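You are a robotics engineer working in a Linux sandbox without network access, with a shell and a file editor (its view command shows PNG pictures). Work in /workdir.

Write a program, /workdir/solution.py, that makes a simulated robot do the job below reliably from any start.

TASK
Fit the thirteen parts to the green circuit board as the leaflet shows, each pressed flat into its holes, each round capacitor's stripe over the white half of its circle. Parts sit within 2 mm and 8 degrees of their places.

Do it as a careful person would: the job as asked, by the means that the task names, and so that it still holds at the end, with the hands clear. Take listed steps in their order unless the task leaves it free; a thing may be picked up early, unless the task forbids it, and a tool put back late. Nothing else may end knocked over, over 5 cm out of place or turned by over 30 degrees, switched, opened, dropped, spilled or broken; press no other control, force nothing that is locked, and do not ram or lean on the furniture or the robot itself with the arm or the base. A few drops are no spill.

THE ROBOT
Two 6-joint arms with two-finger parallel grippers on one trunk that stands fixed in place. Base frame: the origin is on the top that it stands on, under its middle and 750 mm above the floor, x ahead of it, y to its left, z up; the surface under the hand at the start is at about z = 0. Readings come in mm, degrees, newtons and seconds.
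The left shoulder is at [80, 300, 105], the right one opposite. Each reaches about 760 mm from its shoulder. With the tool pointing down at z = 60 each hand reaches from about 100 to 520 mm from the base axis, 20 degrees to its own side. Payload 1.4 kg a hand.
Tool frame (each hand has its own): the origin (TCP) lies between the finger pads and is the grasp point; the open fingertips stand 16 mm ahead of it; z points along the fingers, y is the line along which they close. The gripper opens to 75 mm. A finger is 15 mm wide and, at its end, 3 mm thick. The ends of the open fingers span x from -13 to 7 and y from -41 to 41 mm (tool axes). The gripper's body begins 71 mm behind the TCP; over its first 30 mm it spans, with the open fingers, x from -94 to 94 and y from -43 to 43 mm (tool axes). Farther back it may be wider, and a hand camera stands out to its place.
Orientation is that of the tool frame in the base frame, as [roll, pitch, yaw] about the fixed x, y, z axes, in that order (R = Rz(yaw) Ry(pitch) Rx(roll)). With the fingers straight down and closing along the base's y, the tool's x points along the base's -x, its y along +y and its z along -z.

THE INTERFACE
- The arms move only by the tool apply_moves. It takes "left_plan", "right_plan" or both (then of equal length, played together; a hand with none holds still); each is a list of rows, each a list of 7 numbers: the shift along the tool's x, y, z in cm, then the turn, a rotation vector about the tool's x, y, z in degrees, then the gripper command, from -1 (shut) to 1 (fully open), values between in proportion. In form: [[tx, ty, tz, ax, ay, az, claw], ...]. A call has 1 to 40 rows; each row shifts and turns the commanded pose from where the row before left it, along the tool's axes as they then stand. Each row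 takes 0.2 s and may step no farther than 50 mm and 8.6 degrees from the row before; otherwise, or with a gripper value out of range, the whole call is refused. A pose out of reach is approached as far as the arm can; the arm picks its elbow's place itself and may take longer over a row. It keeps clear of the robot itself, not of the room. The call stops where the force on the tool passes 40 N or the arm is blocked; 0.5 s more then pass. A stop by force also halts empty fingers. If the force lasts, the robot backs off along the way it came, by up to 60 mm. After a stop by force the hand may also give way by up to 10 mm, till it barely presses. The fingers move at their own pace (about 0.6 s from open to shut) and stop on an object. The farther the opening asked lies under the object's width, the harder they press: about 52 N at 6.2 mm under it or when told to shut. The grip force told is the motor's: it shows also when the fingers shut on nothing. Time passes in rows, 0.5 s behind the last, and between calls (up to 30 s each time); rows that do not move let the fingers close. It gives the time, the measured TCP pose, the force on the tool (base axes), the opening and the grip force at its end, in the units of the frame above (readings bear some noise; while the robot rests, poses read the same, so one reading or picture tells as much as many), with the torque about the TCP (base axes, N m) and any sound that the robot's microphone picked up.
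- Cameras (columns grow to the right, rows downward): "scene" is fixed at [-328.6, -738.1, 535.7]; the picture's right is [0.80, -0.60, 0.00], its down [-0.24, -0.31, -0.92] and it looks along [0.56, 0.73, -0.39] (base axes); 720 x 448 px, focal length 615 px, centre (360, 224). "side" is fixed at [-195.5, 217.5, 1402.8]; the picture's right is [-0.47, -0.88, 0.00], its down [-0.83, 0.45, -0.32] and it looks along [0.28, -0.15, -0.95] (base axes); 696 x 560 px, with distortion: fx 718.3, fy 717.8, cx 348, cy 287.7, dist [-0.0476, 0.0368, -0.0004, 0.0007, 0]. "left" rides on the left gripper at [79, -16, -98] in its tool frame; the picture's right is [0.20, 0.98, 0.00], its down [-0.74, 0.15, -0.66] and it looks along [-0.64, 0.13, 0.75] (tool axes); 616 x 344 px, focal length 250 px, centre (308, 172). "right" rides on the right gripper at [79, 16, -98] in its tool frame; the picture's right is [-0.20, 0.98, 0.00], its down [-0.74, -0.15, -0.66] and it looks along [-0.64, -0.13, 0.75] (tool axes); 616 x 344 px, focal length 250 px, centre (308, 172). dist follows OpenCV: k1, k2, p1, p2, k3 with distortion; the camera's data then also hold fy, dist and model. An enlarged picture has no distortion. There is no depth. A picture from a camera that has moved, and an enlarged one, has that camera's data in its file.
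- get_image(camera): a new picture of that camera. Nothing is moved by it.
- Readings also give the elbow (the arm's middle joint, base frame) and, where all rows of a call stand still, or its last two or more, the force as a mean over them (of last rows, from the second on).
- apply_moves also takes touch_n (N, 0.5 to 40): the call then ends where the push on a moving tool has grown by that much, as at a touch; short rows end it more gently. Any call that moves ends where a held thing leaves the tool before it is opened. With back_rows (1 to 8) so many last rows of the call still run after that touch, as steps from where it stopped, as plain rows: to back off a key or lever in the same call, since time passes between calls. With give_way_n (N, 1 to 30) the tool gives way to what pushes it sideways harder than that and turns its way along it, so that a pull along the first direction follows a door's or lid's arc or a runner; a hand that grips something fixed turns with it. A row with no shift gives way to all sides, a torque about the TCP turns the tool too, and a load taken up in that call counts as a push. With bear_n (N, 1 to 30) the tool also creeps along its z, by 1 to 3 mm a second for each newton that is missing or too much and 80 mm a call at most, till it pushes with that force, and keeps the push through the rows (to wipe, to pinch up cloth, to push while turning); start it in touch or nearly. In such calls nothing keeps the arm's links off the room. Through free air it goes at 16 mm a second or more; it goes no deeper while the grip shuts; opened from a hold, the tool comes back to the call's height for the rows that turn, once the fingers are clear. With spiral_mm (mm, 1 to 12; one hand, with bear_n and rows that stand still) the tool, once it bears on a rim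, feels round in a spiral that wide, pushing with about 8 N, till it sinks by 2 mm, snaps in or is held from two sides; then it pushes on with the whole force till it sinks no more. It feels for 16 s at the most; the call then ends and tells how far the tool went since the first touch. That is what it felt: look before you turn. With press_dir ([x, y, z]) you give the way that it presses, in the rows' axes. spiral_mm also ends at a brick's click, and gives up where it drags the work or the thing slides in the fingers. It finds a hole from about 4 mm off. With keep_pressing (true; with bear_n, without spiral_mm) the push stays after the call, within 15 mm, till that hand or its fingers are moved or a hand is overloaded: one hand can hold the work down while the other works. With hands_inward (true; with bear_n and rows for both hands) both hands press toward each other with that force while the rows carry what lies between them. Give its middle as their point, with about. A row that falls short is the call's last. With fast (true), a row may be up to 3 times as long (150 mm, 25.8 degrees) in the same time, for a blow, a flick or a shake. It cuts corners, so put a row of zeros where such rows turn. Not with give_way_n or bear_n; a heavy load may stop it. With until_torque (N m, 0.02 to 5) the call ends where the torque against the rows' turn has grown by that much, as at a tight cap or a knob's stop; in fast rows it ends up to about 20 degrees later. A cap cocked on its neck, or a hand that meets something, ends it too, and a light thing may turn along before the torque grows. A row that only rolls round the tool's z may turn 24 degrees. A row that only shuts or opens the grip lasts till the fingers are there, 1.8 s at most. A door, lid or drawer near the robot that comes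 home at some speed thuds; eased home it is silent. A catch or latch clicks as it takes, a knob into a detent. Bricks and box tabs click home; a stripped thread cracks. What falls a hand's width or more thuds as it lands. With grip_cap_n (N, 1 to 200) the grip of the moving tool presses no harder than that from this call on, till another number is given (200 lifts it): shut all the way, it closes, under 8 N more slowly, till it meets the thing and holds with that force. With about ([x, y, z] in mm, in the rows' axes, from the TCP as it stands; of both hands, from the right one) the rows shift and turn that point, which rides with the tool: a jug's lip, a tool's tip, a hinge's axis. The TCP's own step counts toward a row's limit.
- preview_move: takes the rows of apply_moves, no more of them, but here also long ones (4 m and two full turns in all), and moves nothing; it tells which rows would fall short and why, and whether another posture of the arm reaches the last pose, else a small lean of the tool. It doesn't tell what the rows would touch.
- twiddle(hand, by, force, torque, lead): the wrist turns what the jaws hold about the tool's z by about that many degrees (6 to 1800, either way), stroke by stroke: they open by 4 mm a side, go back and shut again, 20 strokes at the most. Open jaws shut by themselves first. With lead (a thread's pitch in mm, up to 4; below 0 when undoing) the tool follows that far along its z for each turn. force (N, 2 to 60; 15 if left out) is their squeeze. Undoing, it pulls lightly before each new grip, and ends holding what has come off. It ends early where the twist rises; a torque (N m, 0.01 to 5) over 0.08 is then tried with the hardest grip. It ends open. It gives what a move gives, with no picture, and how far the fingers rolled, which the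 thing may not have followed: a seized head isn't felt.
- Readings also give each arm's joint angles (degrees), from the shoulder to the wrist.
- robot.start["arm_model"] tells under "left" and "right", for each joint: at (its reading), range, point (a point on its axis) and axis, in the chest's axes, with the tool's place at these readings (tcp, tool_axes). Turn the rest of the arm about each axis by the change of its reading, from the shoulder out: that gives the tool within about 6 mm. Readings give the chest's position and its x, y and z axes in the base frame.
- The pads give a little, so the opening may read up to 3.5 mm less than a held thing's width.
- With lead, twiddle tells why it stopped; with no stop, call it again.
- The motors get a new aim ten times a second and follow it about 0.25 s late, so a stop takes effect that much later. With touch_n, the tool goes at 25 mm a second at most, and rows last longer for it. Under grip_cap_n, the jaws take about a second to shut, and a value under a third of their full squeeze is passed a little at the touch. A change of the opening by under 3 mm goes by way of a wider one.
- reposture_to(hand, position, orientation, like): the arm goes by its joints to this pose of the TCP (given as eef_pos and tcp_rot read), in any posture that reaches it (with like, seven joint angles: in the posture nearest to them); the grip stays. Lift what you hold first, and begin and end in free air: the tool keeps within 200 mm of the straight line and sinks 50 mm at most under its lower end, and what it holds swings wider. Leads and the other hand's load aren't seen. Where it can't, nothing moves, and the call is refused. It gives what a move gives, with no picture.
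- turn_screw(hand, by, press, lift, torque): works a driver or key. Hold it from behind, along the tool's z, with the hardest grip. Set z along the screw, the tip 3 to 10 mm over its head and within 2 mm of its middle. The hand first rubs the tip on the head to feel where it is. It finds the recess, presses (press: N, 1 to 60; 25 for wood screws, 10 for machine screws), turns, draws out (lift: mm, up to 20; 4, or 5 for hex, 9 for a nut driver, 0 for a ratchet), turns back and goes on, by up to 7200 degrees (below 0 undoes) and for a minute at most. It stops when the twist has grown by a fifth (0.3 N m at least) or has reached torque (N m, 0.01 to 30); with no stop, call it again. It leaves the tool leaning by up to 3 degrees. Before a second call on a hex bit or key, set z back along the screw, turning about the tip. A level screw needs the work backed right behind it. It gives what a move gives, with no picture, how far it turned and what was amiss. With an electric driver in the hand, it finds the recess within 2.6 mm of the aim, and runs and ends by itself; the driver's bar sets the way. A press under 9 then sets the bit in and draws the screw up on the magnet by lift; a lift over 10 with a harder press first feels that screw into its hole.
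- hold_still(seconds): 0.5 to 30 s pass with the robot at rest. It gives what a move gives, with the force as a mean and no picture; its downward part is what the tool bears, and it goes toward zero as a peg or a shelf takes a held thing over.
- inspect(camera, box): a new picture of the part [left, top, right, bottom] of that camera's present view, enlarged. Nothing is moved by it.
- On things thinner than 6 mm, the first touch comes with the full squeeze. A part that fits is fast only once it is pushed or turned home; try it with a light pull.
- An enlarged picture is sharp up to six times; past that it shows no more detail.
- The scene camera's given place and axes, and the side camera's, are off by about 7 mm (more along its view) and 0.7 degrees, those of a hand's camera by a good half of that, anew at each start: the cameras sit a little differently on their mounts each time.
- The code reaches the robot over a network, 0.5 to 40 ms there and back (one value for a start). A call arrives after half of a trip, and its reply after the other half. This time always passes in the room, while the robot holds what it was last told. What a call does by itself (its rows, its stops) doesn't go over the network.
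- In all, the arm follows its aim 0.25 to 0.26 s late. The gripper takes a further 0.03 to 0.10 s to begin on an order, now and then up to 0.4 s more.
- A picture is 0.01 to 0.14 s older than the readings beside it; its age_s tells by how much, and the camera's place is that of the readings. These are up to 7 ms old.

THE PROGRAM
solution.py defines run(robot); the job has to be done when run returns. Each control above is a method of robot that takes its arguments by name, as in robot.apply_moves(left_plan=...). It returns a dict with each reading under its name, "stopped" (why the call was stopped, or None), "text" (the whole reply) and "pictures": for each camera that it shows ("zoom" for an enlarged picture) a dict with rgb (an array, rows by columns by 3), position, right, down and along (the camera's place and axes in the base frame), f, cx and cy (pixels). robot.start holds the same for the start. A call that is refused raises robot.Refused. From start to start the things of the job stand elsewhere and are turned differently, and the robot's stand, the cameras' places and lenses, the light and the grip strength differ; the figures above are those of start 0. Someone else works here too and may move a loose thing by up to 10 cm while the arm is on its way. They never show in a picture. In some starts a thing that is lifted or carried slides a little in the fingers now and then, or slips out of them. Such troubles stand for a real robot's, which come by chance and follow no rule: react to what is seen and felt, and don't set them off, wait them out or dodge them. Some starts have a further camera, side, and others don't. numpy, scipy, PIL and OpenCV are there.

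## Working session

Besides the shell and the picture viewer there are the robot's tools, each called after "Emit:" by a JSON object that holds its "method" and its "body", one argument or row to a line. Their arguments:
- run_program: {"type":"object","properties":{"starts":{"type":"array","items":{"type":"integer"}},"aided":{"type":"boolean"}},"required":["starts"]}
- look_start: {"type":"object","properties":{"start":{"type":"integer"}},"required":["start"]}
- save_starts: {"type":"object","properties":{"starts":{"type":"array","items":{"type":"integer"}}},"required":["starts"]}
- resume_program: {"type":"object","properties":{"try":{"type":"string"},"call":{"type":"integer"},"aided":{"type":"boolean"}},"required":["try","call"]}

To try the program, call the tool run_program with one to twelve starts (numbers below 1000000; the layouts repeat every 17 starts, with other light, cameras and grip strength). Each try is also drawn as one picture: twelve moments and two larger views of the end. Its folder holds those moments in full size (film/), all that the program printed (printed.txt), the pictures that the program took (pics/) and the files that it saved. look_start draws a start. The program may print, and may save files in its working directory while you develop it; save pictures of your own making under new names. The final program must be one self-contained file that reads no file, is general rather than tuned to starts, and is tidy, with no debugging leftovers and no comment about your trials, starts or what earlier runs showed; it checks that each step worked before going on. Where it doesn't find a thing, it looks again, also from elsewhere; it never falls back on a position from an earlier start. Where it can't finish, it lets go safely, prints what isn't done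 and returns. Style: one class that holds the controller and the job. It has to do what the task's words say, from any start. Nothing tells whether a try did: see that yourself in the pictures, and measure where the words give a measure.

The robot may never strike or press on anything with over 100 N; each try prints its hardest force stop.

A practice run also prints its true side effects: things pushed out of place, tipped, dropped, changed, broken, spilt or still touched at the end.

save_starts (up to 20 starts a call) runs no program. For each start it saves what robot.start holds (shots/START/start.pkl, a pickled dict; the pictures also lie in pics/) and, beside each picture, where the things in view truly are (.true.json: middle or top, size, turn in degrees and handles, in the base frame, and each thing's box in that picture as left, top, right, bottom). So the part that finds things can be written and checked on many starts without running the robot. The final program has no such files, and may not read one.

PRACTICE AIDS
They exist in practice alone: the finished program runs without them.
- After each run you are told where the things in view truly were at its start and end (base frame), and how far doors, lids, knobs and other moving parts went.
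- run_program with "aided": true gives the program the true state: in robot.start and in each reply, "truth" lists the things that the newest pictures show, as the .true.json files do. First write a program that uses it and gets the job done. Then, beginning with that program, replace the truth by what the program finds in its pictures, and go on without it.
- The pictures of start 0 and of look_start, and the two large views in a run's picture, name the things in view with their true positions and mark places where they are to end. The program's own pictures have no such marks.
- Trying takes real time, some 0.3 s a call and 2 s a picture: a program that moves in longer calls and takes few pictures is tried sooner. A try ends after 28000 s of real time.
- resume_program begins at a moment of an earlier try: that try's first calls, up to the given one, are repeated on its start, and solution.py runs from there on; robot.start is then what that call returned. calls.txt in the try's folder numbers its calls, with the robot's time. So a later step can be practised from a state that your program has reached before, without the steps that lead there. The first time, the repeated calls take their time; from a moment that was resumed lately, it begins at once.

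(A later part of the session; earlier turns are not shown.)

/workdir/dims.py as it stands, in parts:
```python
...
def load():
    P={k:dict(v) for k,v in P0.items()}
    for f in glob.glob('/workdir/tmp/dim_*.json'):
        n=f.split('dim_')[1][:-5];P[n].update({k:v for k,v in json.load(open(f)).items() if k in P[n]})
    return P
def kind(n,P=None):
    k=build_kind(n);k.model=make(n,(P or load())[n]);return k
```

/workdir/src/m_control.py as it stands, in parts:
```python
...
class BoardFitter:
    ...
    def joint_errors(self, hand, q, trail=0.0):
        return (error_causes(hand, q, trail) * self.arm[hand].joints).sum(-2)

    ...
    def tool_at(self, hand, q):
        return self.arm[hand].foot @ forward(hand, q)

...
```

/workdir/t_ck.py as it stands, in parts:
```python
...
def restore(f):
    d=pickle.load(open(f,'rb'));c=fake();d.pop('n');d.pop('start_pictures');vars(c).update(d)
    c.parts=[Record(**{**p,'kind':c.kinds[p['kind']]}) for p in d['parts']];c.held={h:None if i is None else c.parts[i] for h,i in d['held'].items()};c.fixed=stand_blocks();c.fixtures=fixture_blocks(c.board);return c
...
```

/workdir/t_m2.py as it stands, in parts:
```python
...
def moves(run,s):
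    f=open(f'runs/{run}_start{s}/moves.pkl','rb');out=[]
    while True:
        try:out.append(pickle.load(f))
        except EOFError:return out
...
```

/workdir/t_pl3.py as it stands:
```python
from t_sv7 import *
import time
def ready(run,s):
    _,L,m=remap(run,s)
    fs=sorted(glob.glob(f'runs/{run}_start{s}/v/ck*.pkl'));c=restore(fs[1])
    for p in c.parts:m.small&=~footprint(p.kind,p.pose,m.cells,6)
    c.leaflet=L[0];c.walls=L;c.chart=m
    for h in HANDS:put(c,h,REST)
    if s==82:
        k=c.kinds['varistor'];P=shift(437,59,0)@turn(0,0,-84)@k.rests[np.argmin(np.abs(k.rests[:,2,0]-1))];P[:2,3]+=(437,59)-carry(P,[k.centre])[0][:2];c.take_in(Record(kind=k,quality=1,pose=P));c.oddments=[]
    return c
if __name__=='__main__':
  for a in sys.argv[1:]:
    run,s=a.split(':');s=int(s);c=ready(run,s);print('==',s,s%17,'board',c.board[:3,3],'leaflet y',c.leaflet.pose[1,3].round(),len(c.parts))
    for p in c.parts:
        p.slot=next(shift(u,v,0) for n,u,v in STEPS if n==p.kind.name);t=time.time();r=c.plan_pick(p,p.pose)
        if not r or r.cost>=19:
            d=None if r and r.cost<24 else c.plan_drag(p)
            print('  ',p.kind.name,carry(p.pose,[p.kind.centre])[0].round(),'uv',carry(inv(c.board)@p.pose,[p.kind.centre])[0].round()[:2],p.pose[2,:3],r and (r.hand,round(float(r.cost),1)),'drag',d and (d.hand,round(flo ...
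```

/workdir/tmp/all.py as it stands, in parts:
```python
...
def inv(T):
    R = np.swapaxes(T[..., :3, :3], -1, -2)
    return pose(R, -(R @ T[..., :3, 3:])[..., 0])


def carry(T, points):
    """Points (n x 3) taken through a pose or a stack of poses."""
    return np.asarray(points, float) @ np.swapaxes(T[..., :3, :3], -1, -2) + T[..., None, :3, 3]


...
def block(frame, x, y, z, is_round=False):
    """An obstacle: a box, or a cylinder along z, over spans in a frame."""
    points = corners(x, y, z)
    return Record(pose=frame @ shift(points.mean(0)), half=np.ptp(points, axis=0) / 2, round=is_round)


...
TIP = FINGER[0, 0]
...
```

```bash
cd /workdir && for s in 222 228 232 233 234; do echo "=== $s"; grep -v "?? call" runs/034_start$s/log.txt | grep -B9 -A9 "heard pop" | grep -v " fit \[" | cut -c1-190; done
```

```text
=== 222
     across depth -2.99 side 0.04 turn [-0.45 -0.41 -0.  ]
     across depth -0.08 side 0.06 turn [-0.61 -0.56 -0.  ]
    line_up calls 8 miss 0.26 way 5.5 bias [ 0.06  0.01 -0.02 -0.31 -0.2  -0.09]
  !! call 1080 heard snap
    press 5.0 kin [0.91 0.05 0.26] [ 0.3  -0.29  0.38] F [-1.1, 0.9, 4.9]
  trail call 1082 left [ 0.21 -4.16 -2.84 -0.5  -3.76  0.27] q [ 56.32  28.17  86.45  66.59  89.02 102.3 ]
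    press 14.0 kin [-1.45 -0.83  0.57] [ 0.13 -0.17  0.08] F [0.0, 1.0, 14.9]
  !! call 1084 heard pop
[1085 1415s cpu 109] measure
     roll #1094 [-0.    0.01  0.07] sup 0.65 col 0.30 slides [-0.08  0.06  0.1  -0.02]
   MEASURED small capacitor [ 0.16 -0.01  0.05  0.28 -0.26  2.44]
[1094 1424s cpu 109] tamp small capacitor
       land [ 0.4  -0.12  0.42 -0.19  0.16  0.27] room 2 F [-1.7, 0.7, 1.7]
  trail call 1101 right [-0.01 -3.12 -2.5   2.09 -3.52 -0.07] q [ 42.31  13.56 104.27  66.29  88.49  66.87]
    press 14.0 kin [-0.4  -0.47  0.78] [-0.07  0.1   0.03] F [1.5, 0.6, 15.7]
[1103 1435s cpu 109] measure
     roll #1110 [-0.01 -0.01  0.08] sup 0.64 col 0.43 slides [-0.02  0.06 -0.02 -0.07]
=== 228
     across depth 0.24 side 0.00 turn [-0.04 -0.16  0.  ]
     across depth -0.05 side 0.06 turn [-0.05  0.03  0.  ]
    line_up calls 10 miss 0.29 way 4.2 bias [ 0.02  0.11 -0.19  0.1   0.05  0.13]
  !! call 2390 heard snap
    press 5.0 kin [ 0.53 -0.13  0.62] [-0.02 -0.01  0.35] F [0.7, -1.3, 6.7]
  trail call 2391 left [ 0.02 -4.16 -2.9  -0.82 -3.91  0.19] q [ 58.57  27.01  87.54  64.19  91.41 106.24]
    press 14.0 kin [-0.53 -0.31  1.  ] [-0.06  0.13  0.21] F [0.4, -1.4, 17.0]
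  !! call 2393 heard pop, pop
[2394 2897s cpu 313] measure
     #2400 board right [ 1.08 -0.56 -0.54 -0.14 -0.08 -0.  ] sup 0.83 len 481 dist 197
     #2403 board right [ 0.95 -0.21 -1.    0.03  0.    0.03] sup 0.86 len 300 dist 262
     roll #2403 [-0.    0.    0.01] sup 0.68 col 0.31 slides [-0.02  0.02  0.02 -0.02]
   MEASURED small capacitor [ 0.12 -0.02 -0.14 -0.01 -0.01  1.88]
[2403 2908s cpu 313] tamp small capacitor
       land [-0.3   0.92  0.31 -0.28  0.05 -0.41] room 2 F [-0.5, 0.3, 1.0]
  trail call 2410 right [-0.02 -3.12 -1.97  3.61 -1.11  0.21] q [48.28 17.74 98.5  65.68 87.03 14.49]
    press 14.0 kin [ 0.7   0.53 -0.42] [ 0.2  -0.23 -0.22] F [-1.3, -0.2, 13.7]
=== 232
     across depth -0.32 side 0.02 turn [-0.04 -0.02 -0.  ]
     seat: off [ 0.08 -0.32  3.75] turn [0.33 0.29 0.13] unsure 0.3 entered
  trail call 965 left [ 0.15 -3.42 -2.56  4.34 -1.75  0.39] q [42.73 20.56 97.05 63.96 90.19 27.83]
    press 14.0 kin [-1.68  0.18  3.22] [ 0.37 -0.01  0.22] F [-1.3, -1.2, 11.7]
     #966 board left [ 0.39  1.61 -0.14  0.32 -0.15 -0.11] sup 0.84 len 710 dist 164
     across depth -1.04 side 0.18 turn [ 0.1   0.15 -0.  ]
     seat: off [-0.27 -0.87  3.93] turn [0.42 0.57 0.1 ] unsure 0.3 out
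  !! call 969 heard pop
     #972 board left [ 0.01  1.04 -0.17  0.23 -0.06 -0.22] sup 0.82 len 774 dist 174
     across depth 0.98 side 0.02 turn [ 0.01 -0.08 -0.  ]
     across depth 0.35 side 0.12 turn [ 0.12 -0.12 -0.  ]
    line_up calls 12 miss 0.96 way 5.2 bias [ 0.07 -0.02  0.22 -0.27  0.26  0.2 ]
    press 5.0 kin [ 0.28 -0.17  3.62] [0.26 0.27 0.68] F [1.5, -1.7, 7.7]
--
     seat: off [ 0.59 -0.35  3.76] turn [ 0.48 -0.25  0.33] unsure 0.3 entered
  trail call 1016 left [ 0.07 -3.8  -2.3   3.95 -1.88  0.47] q [42.74 20.06 97.49 63.44 90.15 28.04]
    press 14.0 kin [-1.27  0.13  4.23] [-0.07 -0.21  0.47] F [-0.9, 1.4, 15.2]
     #1017 board left [ 0.57  0.99 -1.12  0.19 -0.17 -0.13] sup 0.83 len 698 dist 165
     across depth -0.08 side 0.01 turn [-0.09 -0.03 -0.  ]
     seat: off [ 0.51 -0.37  3.32] turn [ 0.42 -0.15  0.35] unsure 0.3 entered
  !! call 1019 heard snap
  !! call 1020 heard pop
  TROUBLE Trouble the small capacitor did not go into its holes @ ['advance', 'bring', 'bring', 'insert', 'insert']
[1021 1213s cpu 93] present left
     roll #1030 [-0.2  -0.    3.85] sup 0.78 col 0.02 slides [-0.    0.   -1.58 -2.92]
     pin roll #1030 eye [ 0.66  0.14 -0.73] -5.0 w 0.59
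     pin roll #1033 eye [ 0.59 -0.1  -0.8 ] -5.1 w 0.48
    PRESENTED turn [  0.07   0.15 -27.19]
=== 233
     across depth -0.01 side 0.14 turn [ 0.21 -0.2   0.  ]
     across depth -0.06 side 0.09 turn [ 0.06 -0.04 -0.  ]
    line_up calls 16 miss 0.42 way 3.8 bias [-0.08 -0.01  0.07  0.01 -0.16  0.1 ]
  !! call 836 heard snap
    press 5.0 kin [ 0.75 -0.63  0.54] [ 0.08  0.29 -0.19] F [-0.5, 0.3, 2.8]
  trail call 837 right [-0.01 -3.3  -2.4   2.06 -4.09  0.03] q [49.47 18.15 99.9  61.76 91.16 60.87]
    press 14.0 kin [-0.74  0.39  0.53] [ 0.18  0.27 -0.06] F [0.9, 0.2, 15.9]
  !! call 840 heard pop
[840 1128s cpu 77] measure
     roll #849 [-0.01  0.   -0.01] sup 0.71 col 0.39 slides [-0.01  0.01  0.01 -0.  ]
   MEASURED small capacitor [ 0.14 -0.07 -0.33 -0.16 -0.04 -1.08]
[849 1140s cpu 78] tamp small capacitor
       land [ 0.37 -0.72 -0.28 -0.04 -0.06 -0.05] room 2 F [0.2, 4.6, 0.6]
  !! call 856 heard snap
  trail call 856 right [ 0.09 -3.42 -2.36  1.13  3.2  -0.08] q [ 64.56  15.14 100.78  63.78  90.99 -77.44]
    press 14.0 kin [-1.47  0.35  0.12] [0.1  0.13 0.32] F [-0.6, -0.9, 14.2]
[858 1153s cpu 79] measure
=== 234
    line_up calls 10 miss 0.57 way 6.7 bias [ 0.02  0.05 -0.07 -0.05 -0.18  0.06]
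  trail call 676 right [ 0.3  -1.85 -1.88 -0.05  3.09 -0.39] q [  68.17   28.97   90.11   55.88  107.03 -113.65]
    press 5.0 kin [-2.13  0.93  5.55] [-0.66 -0.36  0.84] F [-1.3, 2.7, 9.6]
     #677 board right [ 0.58  0.14 -1.6  -0.06 -0.05 -0.28] sup 0.84 len 491 dist 184
     across depth 0.55 side 0.03 turn [-0.09  0.01  0.07]
     seat: off [-0.59  1.52  3.34] turn [0.17 1.77 0.76] unsure 0.3 out
  !! call 679 heard snap
  !! call 680 heard pop
     across depth -0.45 side 0.21 turn [-0.39 -0.4  -0.67]
     across depth 0.35 side 0.13 turn [-0.48 -0.35 -0.07]
    line_up calls 6 miss 0.53 way 3.2 bias [ 0.02  0.19 -0.35 -0.02 -0.02  0.22]
  !! call 691 heard snap
  trail call 691 right [ 0.15 -1.71 -1.17 -1.05  2.78 -0.92] q [  68.14   29.48   90.19   55.46  106.99 -113.82]
```

```bash
cd /workdir && for s in 222 228; do echo "=== $s"; grep -v "?? call" runs/034_start$s/log.txt | grep -A42 "heard pop" | grep -v " fit \[" | cut -c1-170; done; for s in 221 222 226 227 228 230 232 233 234 235 236 237; do echo $s snaps $(grep -c "!! call.*heard.*snap" runs/034_start$s/log.txt) pops $(grep -c "!! call.*heard.*pop" runs/034_start$s/log.txt) tamps $(grep -c "\] tamp" runs/034_start$s/log.txt); done
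```

```text
=== 222
  !! call 1084 heard pop
[1085 1415s cpu 109] measure
     roll #1094 [-0.    0.01  0.07] sup 0.65 col 0.30 slides [-0.08  0.06  0.1  -0.02]
   MEASURED small capacitor [ 0.16 -0.01  0.05  0.28 -0.26  2.44]
[1094 1424s cpu 109] tamp small capacitor
       land [ 0.4  -0.12  0.42 -0.19  0.16  0.27] room 2 F [-1.7, 0.7, 1.7]
  trail call 1101 right [-0.01 -3.12 -2.5   2.09 -3.52 -0.07] q [ 42.31  13.56 104.27  66.29  88.49  66.87]
    press 14.0 kin [-0.4  -0.47  0.78] [-0.07  0.1   0.03] F [1.5, 0.6, 15.7]
[1103 1435s cpu 109] measure
     roll #1110 [-0.01 -0.01  0.08] sup 0.64 col 0.43 slides [-0.02  0.06 -0.02 -0.07]
   MEASURED small capacitor [ 0.15 -0.1  -0.39  0.12  0.15  1.2 ]
[1110 1440s cpu 110] done small capacitor
[1110 1440s cpu 110] ========= coil
[1110 1440s cpu 110] measure
   MEASURED coil [-0.09  0.02  0.35  0.02  0.62  0.  ]
[1116 1444s cpu 110] tamp coil
       land [ 1.39 -1.24  0.18 -0.09  0.15  0.06] room 2 F [-0.2, 1.0, 1.6]
       land [-0.08  0.47  1.    0.04  0.04 -0.17] room 1 F [-0.5, 0.6, 1.8]
  trail call 1125 right [-0.04 -3.46 -2.43  0.92 -3.71 -0.28] q [ 38.44  14.71 103.45  65.91  88.88  83.05]
    press 14.0 kin [-0.63 -1.03  0.72] [-0.02  0.02  0.24] F [-1.3, -0.2, 14.6]
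[1127 1458s cpu 110] measure
   MEASURED coil [ 0.01 -0.01  0.08  0.12  0.28 -0.  ]
[1134 1464s cpu 111] done coil
[1134 1464s cpu 111] ========= small capacitor
[1134 1464s cpu 111] measure
     roll #1140 [ 0.06 -0.01  0.  ] sup 0.61 col 0.47 slides [-0.01 -0.03  0.01  0.04]
   MEASURED small capacitor [-0.01 -0.17  1.07 -0.11  0.04 -0.11]
[1140 1468s cpu 111] tamp small capacitor
       land [ 0.01  1.25 -1.08 -0.14  0.12  0.07] room 3 F [0.9, 0.6, 1.0]
       land [ 0.75 -0.03  1.83 -0.35  0.02  0.17] room 0 F [0.8, -1.1, 1.6]
  !! call 1148 heard snap
  trail call 1149 right [-0.05 -3.04 -3.09  1.03  3.82  0.26] q [ 60.96  15.16 102.04  66.91  88.19 -83.06]
    press 14.0 kin [ 0.77 -1.11  0.77] [-0.5 -0.  -0.4] F [-0.2, -0.9, 14.1]
[1151 1486s cpu 111] measure
     roll #1158 [-0.    0.03 -0.06] sup 0.66 col 0.37 slides [-0.01  0.01  0.01 -0.  ]
   MEASURED small capacitor [ 0.11 -0.11 -0.1  -0.2  -0.26 -0.09]
[1158 1490s cpu 112] done small capacitor
[1158 1490s cpu 112] ========= transformer
   plan left cost 0.0 at [155. 111.  20.] up [0.01 0.01 1.  ] tip [-4.  0. 10.] lean 1 open 52
[1158 1490s cpu 112] pick
       land [ 1.64  1.1   0.51 -0.01 -0.02 -0.03] room -1 F [0.0, 0.1, 2.7]
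     grasp opening 34.3 of 38.0 force 59
=== 228
  !! call 2393 heard pop, pop
[2394 2897s cpu 313] measure
     #2400 board right [ 1.08 -0.56 -0.54 -0.14 -0.08 -0.  ] sup 0.83 len 481 dist 197
     #2403 board right [ 0.95 -0.21 -1.    0.03  0.    0.03] sup 0.86 len 300 dist 262
     roll #2403 [-0.    0.    0.01] sup 0.68 col 0.31 slides [-0.02  0.02  0.02 -0.02]
   MEASURED small capacitor [ 0.12 -0.02 -0.14 -0.01 -0.01  1.88]
[2403 2908s cpu 313] tamp small capacitor
       land [-0.3   0.92  0.31 -0.28  0.05 -0.41] room 2 F [-0.5, 0.3, 1.0]
  trail call 2410 right [-0.02 -3.12 -1.97  3.61 -1.11  0.21] q [48.28 17.74 98.5  65.68 87.03 14.49]
    press 14.0 kin [ 0.7   0.53 -0.42] [ 0.2  -0.23 -0.22] F [-1.3, -0.2, 13.7]
[2412 2919s cpu 314] measure
     #2419 board right [ 1.13 -0.6  -0.16 -0.06 -0.03  0.3 ] sup 0.74 len 509 dist 202
     roll #2419 [-0.01 -0.01 -0.01] sup 0.64 col 0.40 slides [-0.01 -0.03  0.02  0.02]
   MEASURED small capacitor [ 0.11 -0.02 -0.06  0.19 -0.1   2.44]
[2419 2924s cpu 314] done small capacitor
[2419 2924s cpu 314] ========= coil
[2419 2924s cpu 314] measure
   MEASURED coil [ 0.02  0.05 -0.1   0.28 -0.34 -0.  ]
[2425 2929s cpu 314] tamp coil
       land [-0.96  0.08 -0.63 -0.17 -0.22  0.12] room 3 F [3.5, 2.0, 0.7]
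  !! call 2432 heard snap
  trail call 2432 right [ 0.05 -3.43 -2.23  0.79 -3.77  0.09] q [ 38.8   13.93 104.29  64.77  87.86  82.68]
    press 14.0 kin [0.52 0.72 0.16] [ 0.22 -0.39 -0.14] F [-1.2, -0.7, 13.3]
[2434 2940s cpu 315] measure
   MEASURED coil [-0.02  0.02  0.17  0.14 -0.18 -0.  ]
[2441 2945s cpu 315] done coil
[2441 2945s cpu 315] ========= small capacitor
[2441 2945s cpu 315] measure
     #2444 board right [ 0.78  0.16 -1.32  0.2  -0.14 -0.19] sup 0.86 len 560 dist 238
     roll #2447 [ 0.01 -0.    0.02] sup 0.67 col 0.39 slides [-0.07 -0.01  0.06  0.03]
   MEASURED small capacitor [ 0.13 -0.   -0.18  0.16 -0.13  0.85]
[2447 2949s cpu 315] tamp small capacitor
       land [-0.41 -0.31 -0.19 -0.17 -0.13 -0.09] room 2 F [3.8, -3.2, 1.1]
  !! call 2456 heard snap
  trail call 2456 left [ 0.01 -3.93 -2.47  0.5  -3.95  0.12] q [55.93 24.05 89.   65.62 91.39 84.9 ]
    press 14.0 kin [-0.98  1.29  0.06] [0.22 0.16 0.14] F [-0.4, 0.2, 14.0]
[2458 2967s cpu 316] measure
     roll #2464 [-0. -0.  0.] sup 0.70 col 0.42 slides [ 0.06 -0.03 -0.04  0.06]
   MEASURED small capacitor [ 0.21 -0.05 -0.2   0.12 -0.11  0.52]
[2464 2970s cpu 316] done small capacitor
[2464 2970s cpu 316] ========= transformer
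   plan left cost 1.3 at [348. 389.  19.] up [0.   0.01 1.  ] tip [-0.  -6.3 16. ] lean 11 open 50
[2464 2970s cpu 316] pick
221 snaps 13 pops 0 tamps 0
222 snaps 14 pops 1 tamps 3
226 snaps 13 pops 2 tamps 0
227 snaps 12 pops 0 tamps 1
228 snaps 14 pops 1 tamps 3
230 snaps 13 pops 0 tamps 0
232 snaps 14 pops 2 tamps 1
233 snaps 14 pops 1 tamps 1
234 snaps 14 pops 1 tamps 0
235 snaps 13 pops 0 tamps 0
236 snaps 13 pops 0 tamps 0
237 snaps 13 pops 0 tamps 0
```

```bash
cd /workdir && cat t_hd.py | head -30; cat > t_pop.py <<'EOF'
from t_hd import *
import glob,sys
run,s,lo,hi=sys.argv[1],sys.argv[2],int(sys.argv[3]),int(sys.argv[4])
d='runs/%s_start%s'%(run,s)
ck=max(f for f in glob.glob(d+'/v/ck*.pkl') if int(f[-8:-4])<=hi)
c=restore(ck)
f=open(d+'/moves.pkl','rb');M=[]
while True:
    try:M.append(pickle.load(f))
    except EOFError:break
for m in M:
    if lo<=m['n']<=hi:
        h=m['hand'];cmd=m['commands'][-1];q=m['q'];qt=q+c.joint_errors(h,q,q-cmd);T=inv(c.board)@c.tool_at(h,qt)
        Tc=inv(c.board)@c.tool_at(h,cmd+c.joint_errors(h,cmd,0))
        print(m['n'],h,'tip',carry(T,[[0,0,TIP]])[0].round(1),'cmd tip',carry(Tc,[[0,0,TIP]])[0].round(1),'z',T[:3,2].round(2),'y',T[:3,1].round(2),'w %.1f'%m['width'],'trail',(q-cmd).round(1),len(m['commands']))
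        if len(m['commands'])>12:
            for k in m['commands'][:8]:
                Tc=inv(c.board)@c.tool_at(h,k+c.joint_errors(h,k,0));print('        ',carry(Tc,[[0,0,TIP]])[0].round(1),Tc[:3,2].round(2),Tc[:3,1].round(2))
for p in c.parts:
    if p.fitted:print(p.kind.name,(inv(c.board)@p.block.pose)[:3,3].round(1),p.block.half.round(1))
EOF
export OMP_NUM_THREADS=1; python3 t_pop.py 034 226 1450 1463; python3 t_pop.py 034 226 1580 1590 | head -30
```

```text
from t_pl3 import *
def margins(c,hand,part,T,widths):
    (q,above),room=c.solve(hand,np.stack([T,shift(0,0,35)@T]));M=np.full((len(T),5),np.nan);M[:,0]=room.min(0)-3
    k=np.flatnonzero(M[:,0]>0)
    if len(k):
        M[k,1]=skin_gaps(T[k],widths[k],c.blocks(part))-.3;M[k,2]=skin_gaps(shift(0,0,4)@T[k],widths[k],c.blocks(part))-.8
        balls=arm_balls(hand,c.arm[hand].foot,q[k],np.r_[hand_balls(hand),finger_balls(35)])
        M[k,3]=c.room_around(balls[:,:-14],c.blocks(part),c.body(OTHER[hand],REST))-4
        M[k,4]=c.guard_room(hand,np.stack([q[k],above[k]])).min(0)-1
    return M
def case(run,s,name,near):
    c=ready(run,s);p=min((p for p in c.parts if p.kind.name.startswith(name)),key=lambda p:np.linalg.norm(p.pose[:2,3]-near))
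    p.slot=next(shift(u,v,0) for n,u,v in STEPS if n==p.kind.name);return c,p
def add(c,name,xy,yaw,up):
    k=c.kinds[name];P=shift(*xy,0)@turn(0,0,yaw)@k.rests[np.argmax(k.rests[:,2,:3]@up)];P[:2,3]+=xy-carry(P,[k.centre])[0][:2]
    c.take_in(Record(kind=k,quality=1,pose=P));return c.parts[-1]
CASES=[('029',81,'silver',(156,262)),('029',82,'varistor',(437,59)),('029',83,'terminal',(502,-223)),('029',83,'inlet',(383,378)),('029',84,'film',(294,767)),('029',176,'film',(29,69)),('029',176,'small',(111,-229)),('029',177,'varistor',(37,163)),('029',177,'terminal',(7,-160))]
if __name__=='__main__':
  for a in CASES:
    c,p=case(*a);print('==',a,'z axis',p.pose[:3,2],'up',p.pose[2,:3])
    for hand in HANDS:
        G=grasps(p.kind,p.pose,65);G=G[(carry(p.pose@G,[[TIP_MIDDLE,0,TIP]])[:,0,2]>0)];G=G[np.isfinite(hold_cost(p.kind,G))]
        M=margins(c,hand,p,p.pose@G,grasp_width(p.kind,G)+7);ok=M>0
        if not ok[:,0].any():print('  ',hand,'unreachable');continue
        b=np.nanargmax(np.nan_to_num(M,nan=-99).min(1));T=p.pose@G[b]
        print('  ',hand,len(G),'pass',ok.sum(0),'all',ok.all(1).sum(),'best',M[b].round(1),'tool z',T[:3,2])
1450 right tip [-25.7  26.5  28.6] cmd tip [-27.9  28.5  50.5] z [-0.5  -0.02 -0.87] y [ 0.01 -1.    0.02] w 12.9 trail [ 0.4  3.  -2.1  2.   1.  -1. ] 5
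1453 right tip [-25.6  26.3  21.4] cmd tip [-22.8  26.9  -1.7] z [-0.5  -0.03 -0.87] y [ 0.   -1.    0.03] w 12.9 trail [ 0.3 -2.4 -0.1  0.3  0.8 -0.7] 4
1454 right tip [-25.7  26.1  21.6] cmd tip [-8.9 22.  -9.7] z [-0.49 -0.03 -0.87] y [ 0.01 -1.    0.03] w 12.9 trail [-0.  -3.   0.4 -3.3 -1.1  0.3] 5
1455 right tip [-24.6  25.5  19.7] cmd tip [ 23.3  12.  -56.9] z [-0.48 -0.03 -0.87] y [ 0.01 -1.    0.03] w 12.9 trail [ 0.  -6.1 -2.8 -5.7 -2.6  0.4] 5
1456 right tip [-24.9  27.4  20.9] cmd tip [-22.9  25.9  16. ] z [-0.49 -0.03 -0.87] y [ 0.   -1.    0.03] w 12.9 trail [-0.1 -0.1 -0.8  0.1 -0.4  0.1] 1
1457 right tip [-24.8  27.2  20.9] cmd tip [-22.9  25.9  16. ] z [-0.48 -0.03 -0.87] y [ 0.   -1.    0.03] w 24.8 trail [-0.1  0.  -1.   0.3 -0.3  0.1] 2
1458 right tip [-24.5  26.6  45.2] cmd tip [-23.   27.7  34.6] z [-0.48 -0.03 -0.87] y [ 0.   -1.    0.04] w 24.8 trail [ 0.1 -1.7  1.5 -1.  -0.   0.2] 5
1461 right tip [694.7 -55.  134.7] cmd tip [694.5 -53.  128.5] z [ 0.17  0.16 -0.97] y [-0.59  0.81  0.03] w 24.8 trail [-0.5 -0.4 -1.   0.9 -0.6 -0.6] 30
         [-11.8  16.2  76.9] [-0.52 -0.02 -0.86] [ 0.01 -1.    0.02]
         [11.  47.  90.2] [-0.52  0.03 -0.85] [-0.08 -1.    0.01]
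         [ 36.   75.5 103.1] [-0.52  0.08 -0.85] [-0.17 -0.99  0.  ]
         [ 62.9 101.6 115.7] [-0.51  0.13 -0.85] [-0.25 -0.97 -0.  ]
         [ 91.7 125.1 127.9] [-0.5   0.18 -0.85] [-0.34 -0.94 -0.01]
         [122.  146.  139.8] [-0.49  0.23 -0.84] [-0.42 -0.91 -0.01]
         [153.5 164.2 151.3] [-0.47  0.28 -0.84] [-0.49 -0.87 -0.02]
         [186.  179.5 162.3] [-0.44  0.32 -0.84] [-0.57 -0.82 -0.02]
1463 left tip [-36.2  17.7  62.8] cmd tip [-37.3   9.3  64.3] z [ 0.41 -0.19 -0.89] y [-0.23 -0.97  0.1 ] w 74.9 trail [-0.2  1.2 -0.8 -0.8 -1.   1. ] 9
coil [90. -6. 11.] [ 6.6  6.6 11. ]
terminal [100.   26.    7.5] [6.  8.  7.5]
transformer [23.  0. 15.] [18. 19. 15.]
silver heat sink [-24.  27.  16.] [18.  7. 16.]
large capacitor [-22. -24.  16.] [12.5 12.5 16. ]
inlet [-98.  -24.    7.5] [ 8.  12.   7.5]
small capacitor [ 90.  -34.   12.5] [ 6.3  6.3 12.5]
small capacitor [61.  -6.  12.5] [ 6.3  6.3 12.5]
varistor [-64.  22.  10.] [ 4.  9. 10.]
film capacitor [-94.   22.    9.5] [ 5.  13.   9.5]
choke [-62.  -24.   11.7] [12.   9.  11.8]
small capacitor [ 61.  -34.   12.5] [ 6.3  6.3 12.5]
1580 right tip [68.2 30.5 16.8] cmd tip [68.7 27.4  3.8] z [-0.15 -0.02 -0.99] y [ 0.   -1.    0.02] w 12.9 trail [-0.4 -2.   1.  -0.6 -0.9 -0.8] 4
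1581 right tip [67.7 30.6 12.8] cmd tip [71.8 28.6 -6.2] z [-0.15 -0.02 -0.99] y [ 0.   -1.    0.02] w 12.9 trail [ 0.  -1.7 -1.1  0.4  0.  -0. ] 5
1582 right tip [66.9 29.3 12.5] cmd tip [ 81.6  23.8 -39.5] z [-0.15 -0.02 -0.99] y [ 0.01 -1.    0.02] w 12.9 trail [ 0.1 -5.3 -1.9  0.2  0.1  0.1] 5
1583 right tip [67.9 31.2 13. ] cmd tip [67.8 30.1  9.7] z [-0.15 -0.02 -0.99] y [ 0.   -1.    0.02] w 12.9 trail [-0.1 -0.6  0.4 -0.3 -0.  -0. ] 1
1584 right tip [67.9 31.2 13. ] cmd tip [67.8 30.1  9.7] z [-0.16 -0.02 -0.99] y [ 0.   -1.    0.02] w 25.1 trail [-0.1 -0.7  0.6 -0.4  0.  -0. ] 2
1585 right tip [69.  30.  35.5] cmd tip [69.6 31.5 26.5] z [-0.16 -0.02 -0.99] y [ 0.   -1.    0.02] w 25.1 trail [ 0.1 -2.7  3.4 -1.9 -0.   0.2] 5
1588 right tip [695.1 -58.1 131.8] cmd tip [694.9 -55.9 133.4] z [ 0.17  0.16 -0.97] y [-0.59  0.81  0.03] w 25.1 trail [ 0.3  0.7 -0.5  0.7  0.9 -1.1] 25
         [95.1 59.6 48.8] [-0.16  0.02 -0.99] [-0.1 -1.  -0. ]
         [123.2  86.   63.1] [-0.16  0.05 -0.99] [-0.2  -0.98 -0.02]
         [153.6 109.4  76.8] [-0.15  0.09 -0.98] [-0.29 -0.95 -0.04]
         [185.8 129.5  90.1] [-0.14  0.13 -0.98] [-0.39 -0.92 -0.06]
         [219.6 146.2 102.8] [-0.13  0.16 -0.98] [-0.48 -0.87 -0.08]
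         [254.4 159.3 115. ] [-0.11  0.19 -0.97] [-0.57 -0.82 -0.1 ]
         [290.1 168.9 126.5] [-0.09  0.22 -0.97] [-0.65 -0.76 -0.12]
         [326.  174.8 137.5] [-0.06  0.25 -0.97] [-0.72 -0.68 -0.13]
1590 left tip [17.4 14.7 86.4] cmd tip [ 18.8  20.3 100.3] z [ 0.41  0.66 -0.63] y [ 0.1  -0.72 -0.69] w 74.6 trail [ 0.4  0.2  1.1  1.1  1.1 -1. ] 8
black heat sink [62. 31. 16.] [18.  7. 16.]
coil [90. -6. 11.] [ 6.6  6.6 11. ]
terminal [100.   26.    7.5] [6.  8.  7.5]
transformer [23.  0. 15.] [18. 19. 15.]
silver heat sink [-24.  27.  16.] [18.  7. 16.]
large capacitor [-22. -24.  16.] [12.5 12.5 16. ]
inlet [-98.  -24.    7.5] [ 8.  12.   7.5]
small capacitor [ 90.  -34.   12.5] [ 6.3  6.3 12.5]
small capacitor [61.  -6.  12.5] [ 6.3  6.3 12.5]
varistor [-64.  22.  10.] [ 4.  9. 10.]
film capacitor [-94.   22.    9.5] [ 5.  13.   9.5]
choke [-62.  -24.   11.7] [12.   9.  11.8]
small capacitor [ 61.  -34.   12.5] [ 6.3  6.3 12.5]
```

```bash
cd /workdir && grep -v "?? call" runs/034_start227/log.txt | grep -B26 -A9 "\] tamp" | grep -v " fit \[" | cut -c1-190
```

```text
     across depth 0.24 side 0.25 turn [ 0.49 -0.01  0.3 ]
    line_up calls 20 miss 0.54 way 3.9 bias [-0.07 -0.08 -0.03 -0.21  0.19  0.06]
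    press 5.0 kin [-0.1   0.65  0.7 ] [-0.05 -0.07 -0.83] F [0.0, 0.3, 4.1]
     across depth 0.08 side 0.17 turn [ 0.1  -0.15  0.52]
     seat: off [0.35 0.06 0.68] turn [-0.04 -0.83 -0.75] unsure 0.3 deep
  trail call 1226 right [ 0.13 -3.02 -3.03  3.21  1.91  0.86] q [ 49.89  25.92  89.3   64.27  87.63 -39.53]
    press 14.0 kin [-0.55  0.63 -0.01] [-0.63  0.06 -0.59] F [2.1, 2.4, 17.5]
     across depth -0.29 side 0.11 turn [-0.3   0.05  0.37]
     seat: off [0.11 0.02 0.18] turn [ 0.1  -0.41 -0.71] unsure 0.3 deep
  trail call 1229 right [ 0.18 -5.79 -3.64  4.63  2.76  0.92] q [ 49.99  25.9   89.71  64.09  87.54 -39.53]
    press 23.0 kin [-2.21  0.01 -0.59] [-0.35  0.05 -0.49] F [0.1, 0.8, 24.6]
     #1230 board right [-0.17  2.16  0.57  0.13  0.06 -0.14] sup 0.83 len 158 dist 142
     across depth -0.01 side 0.12 turn [-0.2   0.15  0.38]
     seat: off [0.01 0.03 0.13] turn [ 0.15 -0.17 -0.64] unsure 0.3 deep
[1234 1786s cpu 116] measure
   MEASURED silver heat sink [ 0.02  0.14 -0.12  0.08 -0.02 -0.41]
[1243 1802s cpu 119] tamp silver heat sink
       land [ 0.08 -1.35  0.56  0.29  0.14  0.05] room 1 F [2.6, 2.2, 0.7]
       land [-0.08 -0.08 -0.25  0.   -0.06 -0.06] room 2 F [3.2, 3.9, 0.5]
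  trail call 1252 right [-0.01 -3.75 -2.45  0.08 -3.51 -0.18] q [38.99 17.21 97.4  66.11 90.24 94.49]
    press 14.0 kin [-0.23 -1.62  0.18] [-0.28 -0.2   0.09] F [0.1, 1.5, 13.7]
[1254 1822s cpu 119] measure
   MEASURED silver heat sink [ 0.04  0.21  0.17  0.37 -0.03 -0.35]
[1261 1827s cpu 120] done silver heat sink
[1261 1827s cpu 120] ========= black heat sink
   plan right cost 20.2 at [ 125. -395.    6.] up [-0.  1. -0.] tip [-0.   3.1 24.7] lean 30 open 50
```

```bash
cd /workdir && grep -v "?? call" runs/034_start235/log.txt | grep -B12 -A12 "TROUBLE NoWay" | grep -v " fit \[" | cut -c1-230 | tail -70
```

```text
     across failed the silver heat sink doesn't show from the side
     across failed the silver heat sink doesn't show from the side
    line_up calls 8 miss 0.50 way 4.1 bias [ 0.03 -0.16 -0.03 -0.05  0.18  0.2 ]
  !! call 1343 heard snap
    press 5.0 kin [0.1  0.23 0.26] [-0.11  0.69  0.14] F [2.4, 0.7, 7.0]
  trail call 1345 right [-0.06 -2.4  -3.    2.92  1.51 -0.22] q [ 36.85  11.59 107.21  62.91  86.55 -54.36]
    press 14.0 kin [-0.23  0.51  0.34] [0.01 0.77 0.26] F [0.3, 1.3, 15.5]
[1348 1809s cpu 156] measure
  TROUBLE NoWay no free way for the left arm @ ['advance', 'verify', 'measure', 'measure', 'two_views', 'two_views', 'rest', 'travel']
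[1348 1809s cpu 159] measure
  TROUBLE NoWay no free way for the left arm @ ['advance', 'verify', 'measure', 'measure', 'two_views', 'two_views', 'rest', 'travel']
[1348 1809s cpu 161] measure
  TROUBLE NoWay no free way for the left arm @ ['advance', 'verify', 'measure', 'measure', 'two_views', 'two_views', 'rest', 'travel']
[1348 1809s cpu 164] measure
  TROUBLE NoWay no free way for the left arm @ ['advance', 'verify', 'measure', 'measure', 'two_views', 'two_views', 'rest', 'travel']
[1348 1809s cpu 167] measure
  TROUBLE NoWay no free way for the left arm @ ['advance', 'verify', 'measure', 'measure', 'two_views', 'two_views', 'rest', 'travel']
[1348 1809s cpu 170] measure
  TROUBLE NoWay no free way for the left arm @ ['advance', 'verify', 'measure', 'measure', 'two_views', 'two_views', 'rest', 'travel']
[1348 1809s cpu 172] measure
   MEASURED silver heat sink [ 0.31  0.29 -0.01  0.44 -0.78  0.34]
[1358 1843s cpu 175] done silver heat sink
[1358 1843s cpu 175] ========= black heat sink
   plan right cost 0.5 at [ 230. -303.   18.] up [ 0.01 -0.25  0.97] tip [-0.  -0.7 19.9] lean 5 open 50
[1358 1843s cpu 176] pick
       land [ 0.2   0.15  0.5  -0.07 -0.01 -0.13] room -2 F [0.7, 0.0, 0.3]
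     grasp opening 35.1 of 36.0 force 60
[1366 1852s cpu 176] insert right tip [-0.3 -0.8 18.8] z [ 0.    0.16 -0.99]
```

```bash
cd /workdir && cat ed.py && grep -n "self.robot\." src/*.py && cat src/n_calibrate.py && sed -n 1,60p src/a_geom.py
```

```text
def sub(f,a,b):
    s=open('/workdir/src/'+f).read();assert s.count(a)==1,(f,a,s.count(a));open('/workdir/src/'+f,'w').write(s.replace(a,b))
def swap(f,name,new):
    """replace a whole def (method or function) by name"""
    import re
    s=open('/workdir/src/'+f).read();m=re.search(r'^( *)def '+name+r'\(',s,re.M);assert m,(f,name);ind=m[1]
    e=re.compile(r'\n+(?='+' {0,%d}'%len(ind)+r'[^ \n])').search(s,m.end());end=e.start() if e else len(s.rstrip('\n'))
    open('/workdir/src/'+f,'w').write(s[:m.start()]+new.strip('\n')+s[end:])
src/m_control.py:99:            picture = self.robot.get_image(camera=hand)["pictures"][hand]
src/m_control.py:106:            picture = self.robot.inspect(camera=hand, box=np.r_[middle - half, middle + half].round(2).tolist())["pictures"]["zoom"]
src/m_control.py:126:        picture = self.robot.start["pictures"][hand]
src/m_control.py:231:        text = self.robot.preview_move(**self.rows(hand, forward(hand, commands[picks])))["text"]
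src/m_control.py:239:            self.reply = self.robot.apply_moves(**self.rows(hand, some))
src/m_control.py:264:            with suppress(self.robot.Refused):
src/m_control.py:266:                self.reply = self.robot.reposture_to(hand=hand, position=list(self.reply[hand + "_eef_pos"]),
src/q_handle.py:265:                        self.reply = self.robot.hold_still(seconds=8)

    # ------------------------------------------------------------ finding the board, and the arms' errors by it

    def withdraw(self):
        """Bring both hands back from where they start."""
        for hand in HANDS:
            self.resume(hand)
            back = inverse(hand, pose(TOOL_DOWN, [250, self.reading(hand)[1, 3], 140]))[0]
            self.follow(hand, [back])
            self.rest(hand)

    def sight_board(self, hand, guess, reach):
        """Look at the board and keep what that tells; False if it doesn't show."""
        view = self.look(hand, guess[:3, 3], 150 + reach)
        fit = locate_board(self.print_model, view, guess, reach)
        if fit and fit.support > 0.45 and fit.length > 250:
            self.sightings.append(sighting(view, fit))
            self.board = fit.pose if self.board is None else self.board
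            return True
        return False

    def learn_errors(self):
        self.board, errors = fit_errors(self.sightings, self.board, {hand: self.arm[hand].errors for hand in HANDS})
        self.arm = {hand: arm_model(hand, errors[hand]) for hand in HANDS}

    def find_board(self):
        for y in (150, 400, -150, 0, 280, -350, 550):
            hand = "left" if y > 0 else "right"
            q, eyes = self.viewpoints(hand, corners(60, 150, 0.0) + (270, y, 0), 260, 360, (55, 90), 6000)
            if len(q):
                self.rest(OTHER[hand])
                self.travel(hand, q[np.argmax(eyes[:, 2])])
                if any(self.sight_board(hand, guess, 45) for guess in board_candidates(self.look(hand))):
                    return self.learn_errors()
        raise Trouble("the board was not found")

    def calibrate(self, hand, count=20):
        """Look at the board from many different postures."""
        self.rest(OTHER[hand])
        points = carry(self.board, [(u, v, 0) for _, u, v in STEPS])
        q = self.viewpoints(hand, points, 150, 520, (28, 90), 16000, 24.0)[0]
        spaced, apart, todo = q / (15, 20, 25, 30, 30, 45), np.full(len(q), 1e9), []
        for _ in range(min(count, len(q))):
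            k = np.argmax(apart)
            apart = np.minimum(apart, np.linalg.norm(spaced - spaced[k], axis=1))
            todo.append(q[k])
        for _ in self.tour(hand, todo):
            seen = sum(s.hand == hand for s in self.sightings)
            if self.sight_board(hand, self.board, 50 if seen < 3 else 18) and (seen < 4 or seen % 4 == 0):
                self.learn_errors()
        self.learn_errors()
        if sum(s.hand == hand for s in self.sightings) < 5:
            raise Trouble(f"the {hand} camera saw too little of the board")
import re
from contextlib import suppress
from functools import lru_cache
from itertools import product
from types import SimpleNamespace as Record

import cv2
import numpy as np
from scipy.spatial import ConvexHull
from scipy.spatial.transform import Rotation

# Units: millimetres and degrees. A pose is a 4 x 4 matrix; most helpers take stacks of them.
HANDS = ("left", "right")
SIDE = {"left": 1.0, "right": -1.0}
OTHER = {"left": "right", "right": "left"}
UP = np.array([0.0, 0.0, 1.0])


# ---------------------------------------------------------------- poses

def unit(v):
    v = np.asarray(v, float)
    return v / np.maximum(np.linalg.norm(v, axis=-1, keepdims=True), 1e-12)


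def rot(vec):
    """Rotation matrices of rotation vectors."""
    vec = np.radians(np.asarray(vec, float))
    if vec.ndim == 1:
        return cv2.Rodrigues(vec)[0]
    return Rotation.from_rotvec(vec.reshape(-1, 3)).as_matrix().reshape(vec.shape + (3,))


def rotvec(R):
    """Rotation vectors of rotation matrices or poses."""
    R = np.asarray(R)[..., :3, :3]
    return Rotation.from_matrix(R.reshape(-1, 3, 3)).as_rotvec(degrees=True).reshape(R.shape[:-1])


def pose(R=None, p=(0, 0, 0)):
    R = np.eye(3) if R is None else np.asarray(R, float)
    p = np.asarray(p, float)
    T = np.zeros(np.broadcast_shapes(R.shape[:-2], p.shape[:-1]) + (4, 4))
    T[..., :3, :3], T[..., :3, 3], T[..., 3, 3] = R, p, 1.0
    return T


def shift(*p):
    return pose(None, np.ravel(p))


def turn(*vec):
    return pose(rot(np.ravel(vec)))


def twist(x):
    """Pose of six numbers: a shift and a rotation vector."""
    x = np.asarray(x, float)
    return pose(rot(x[..., 3:]), x[..., :3])
```

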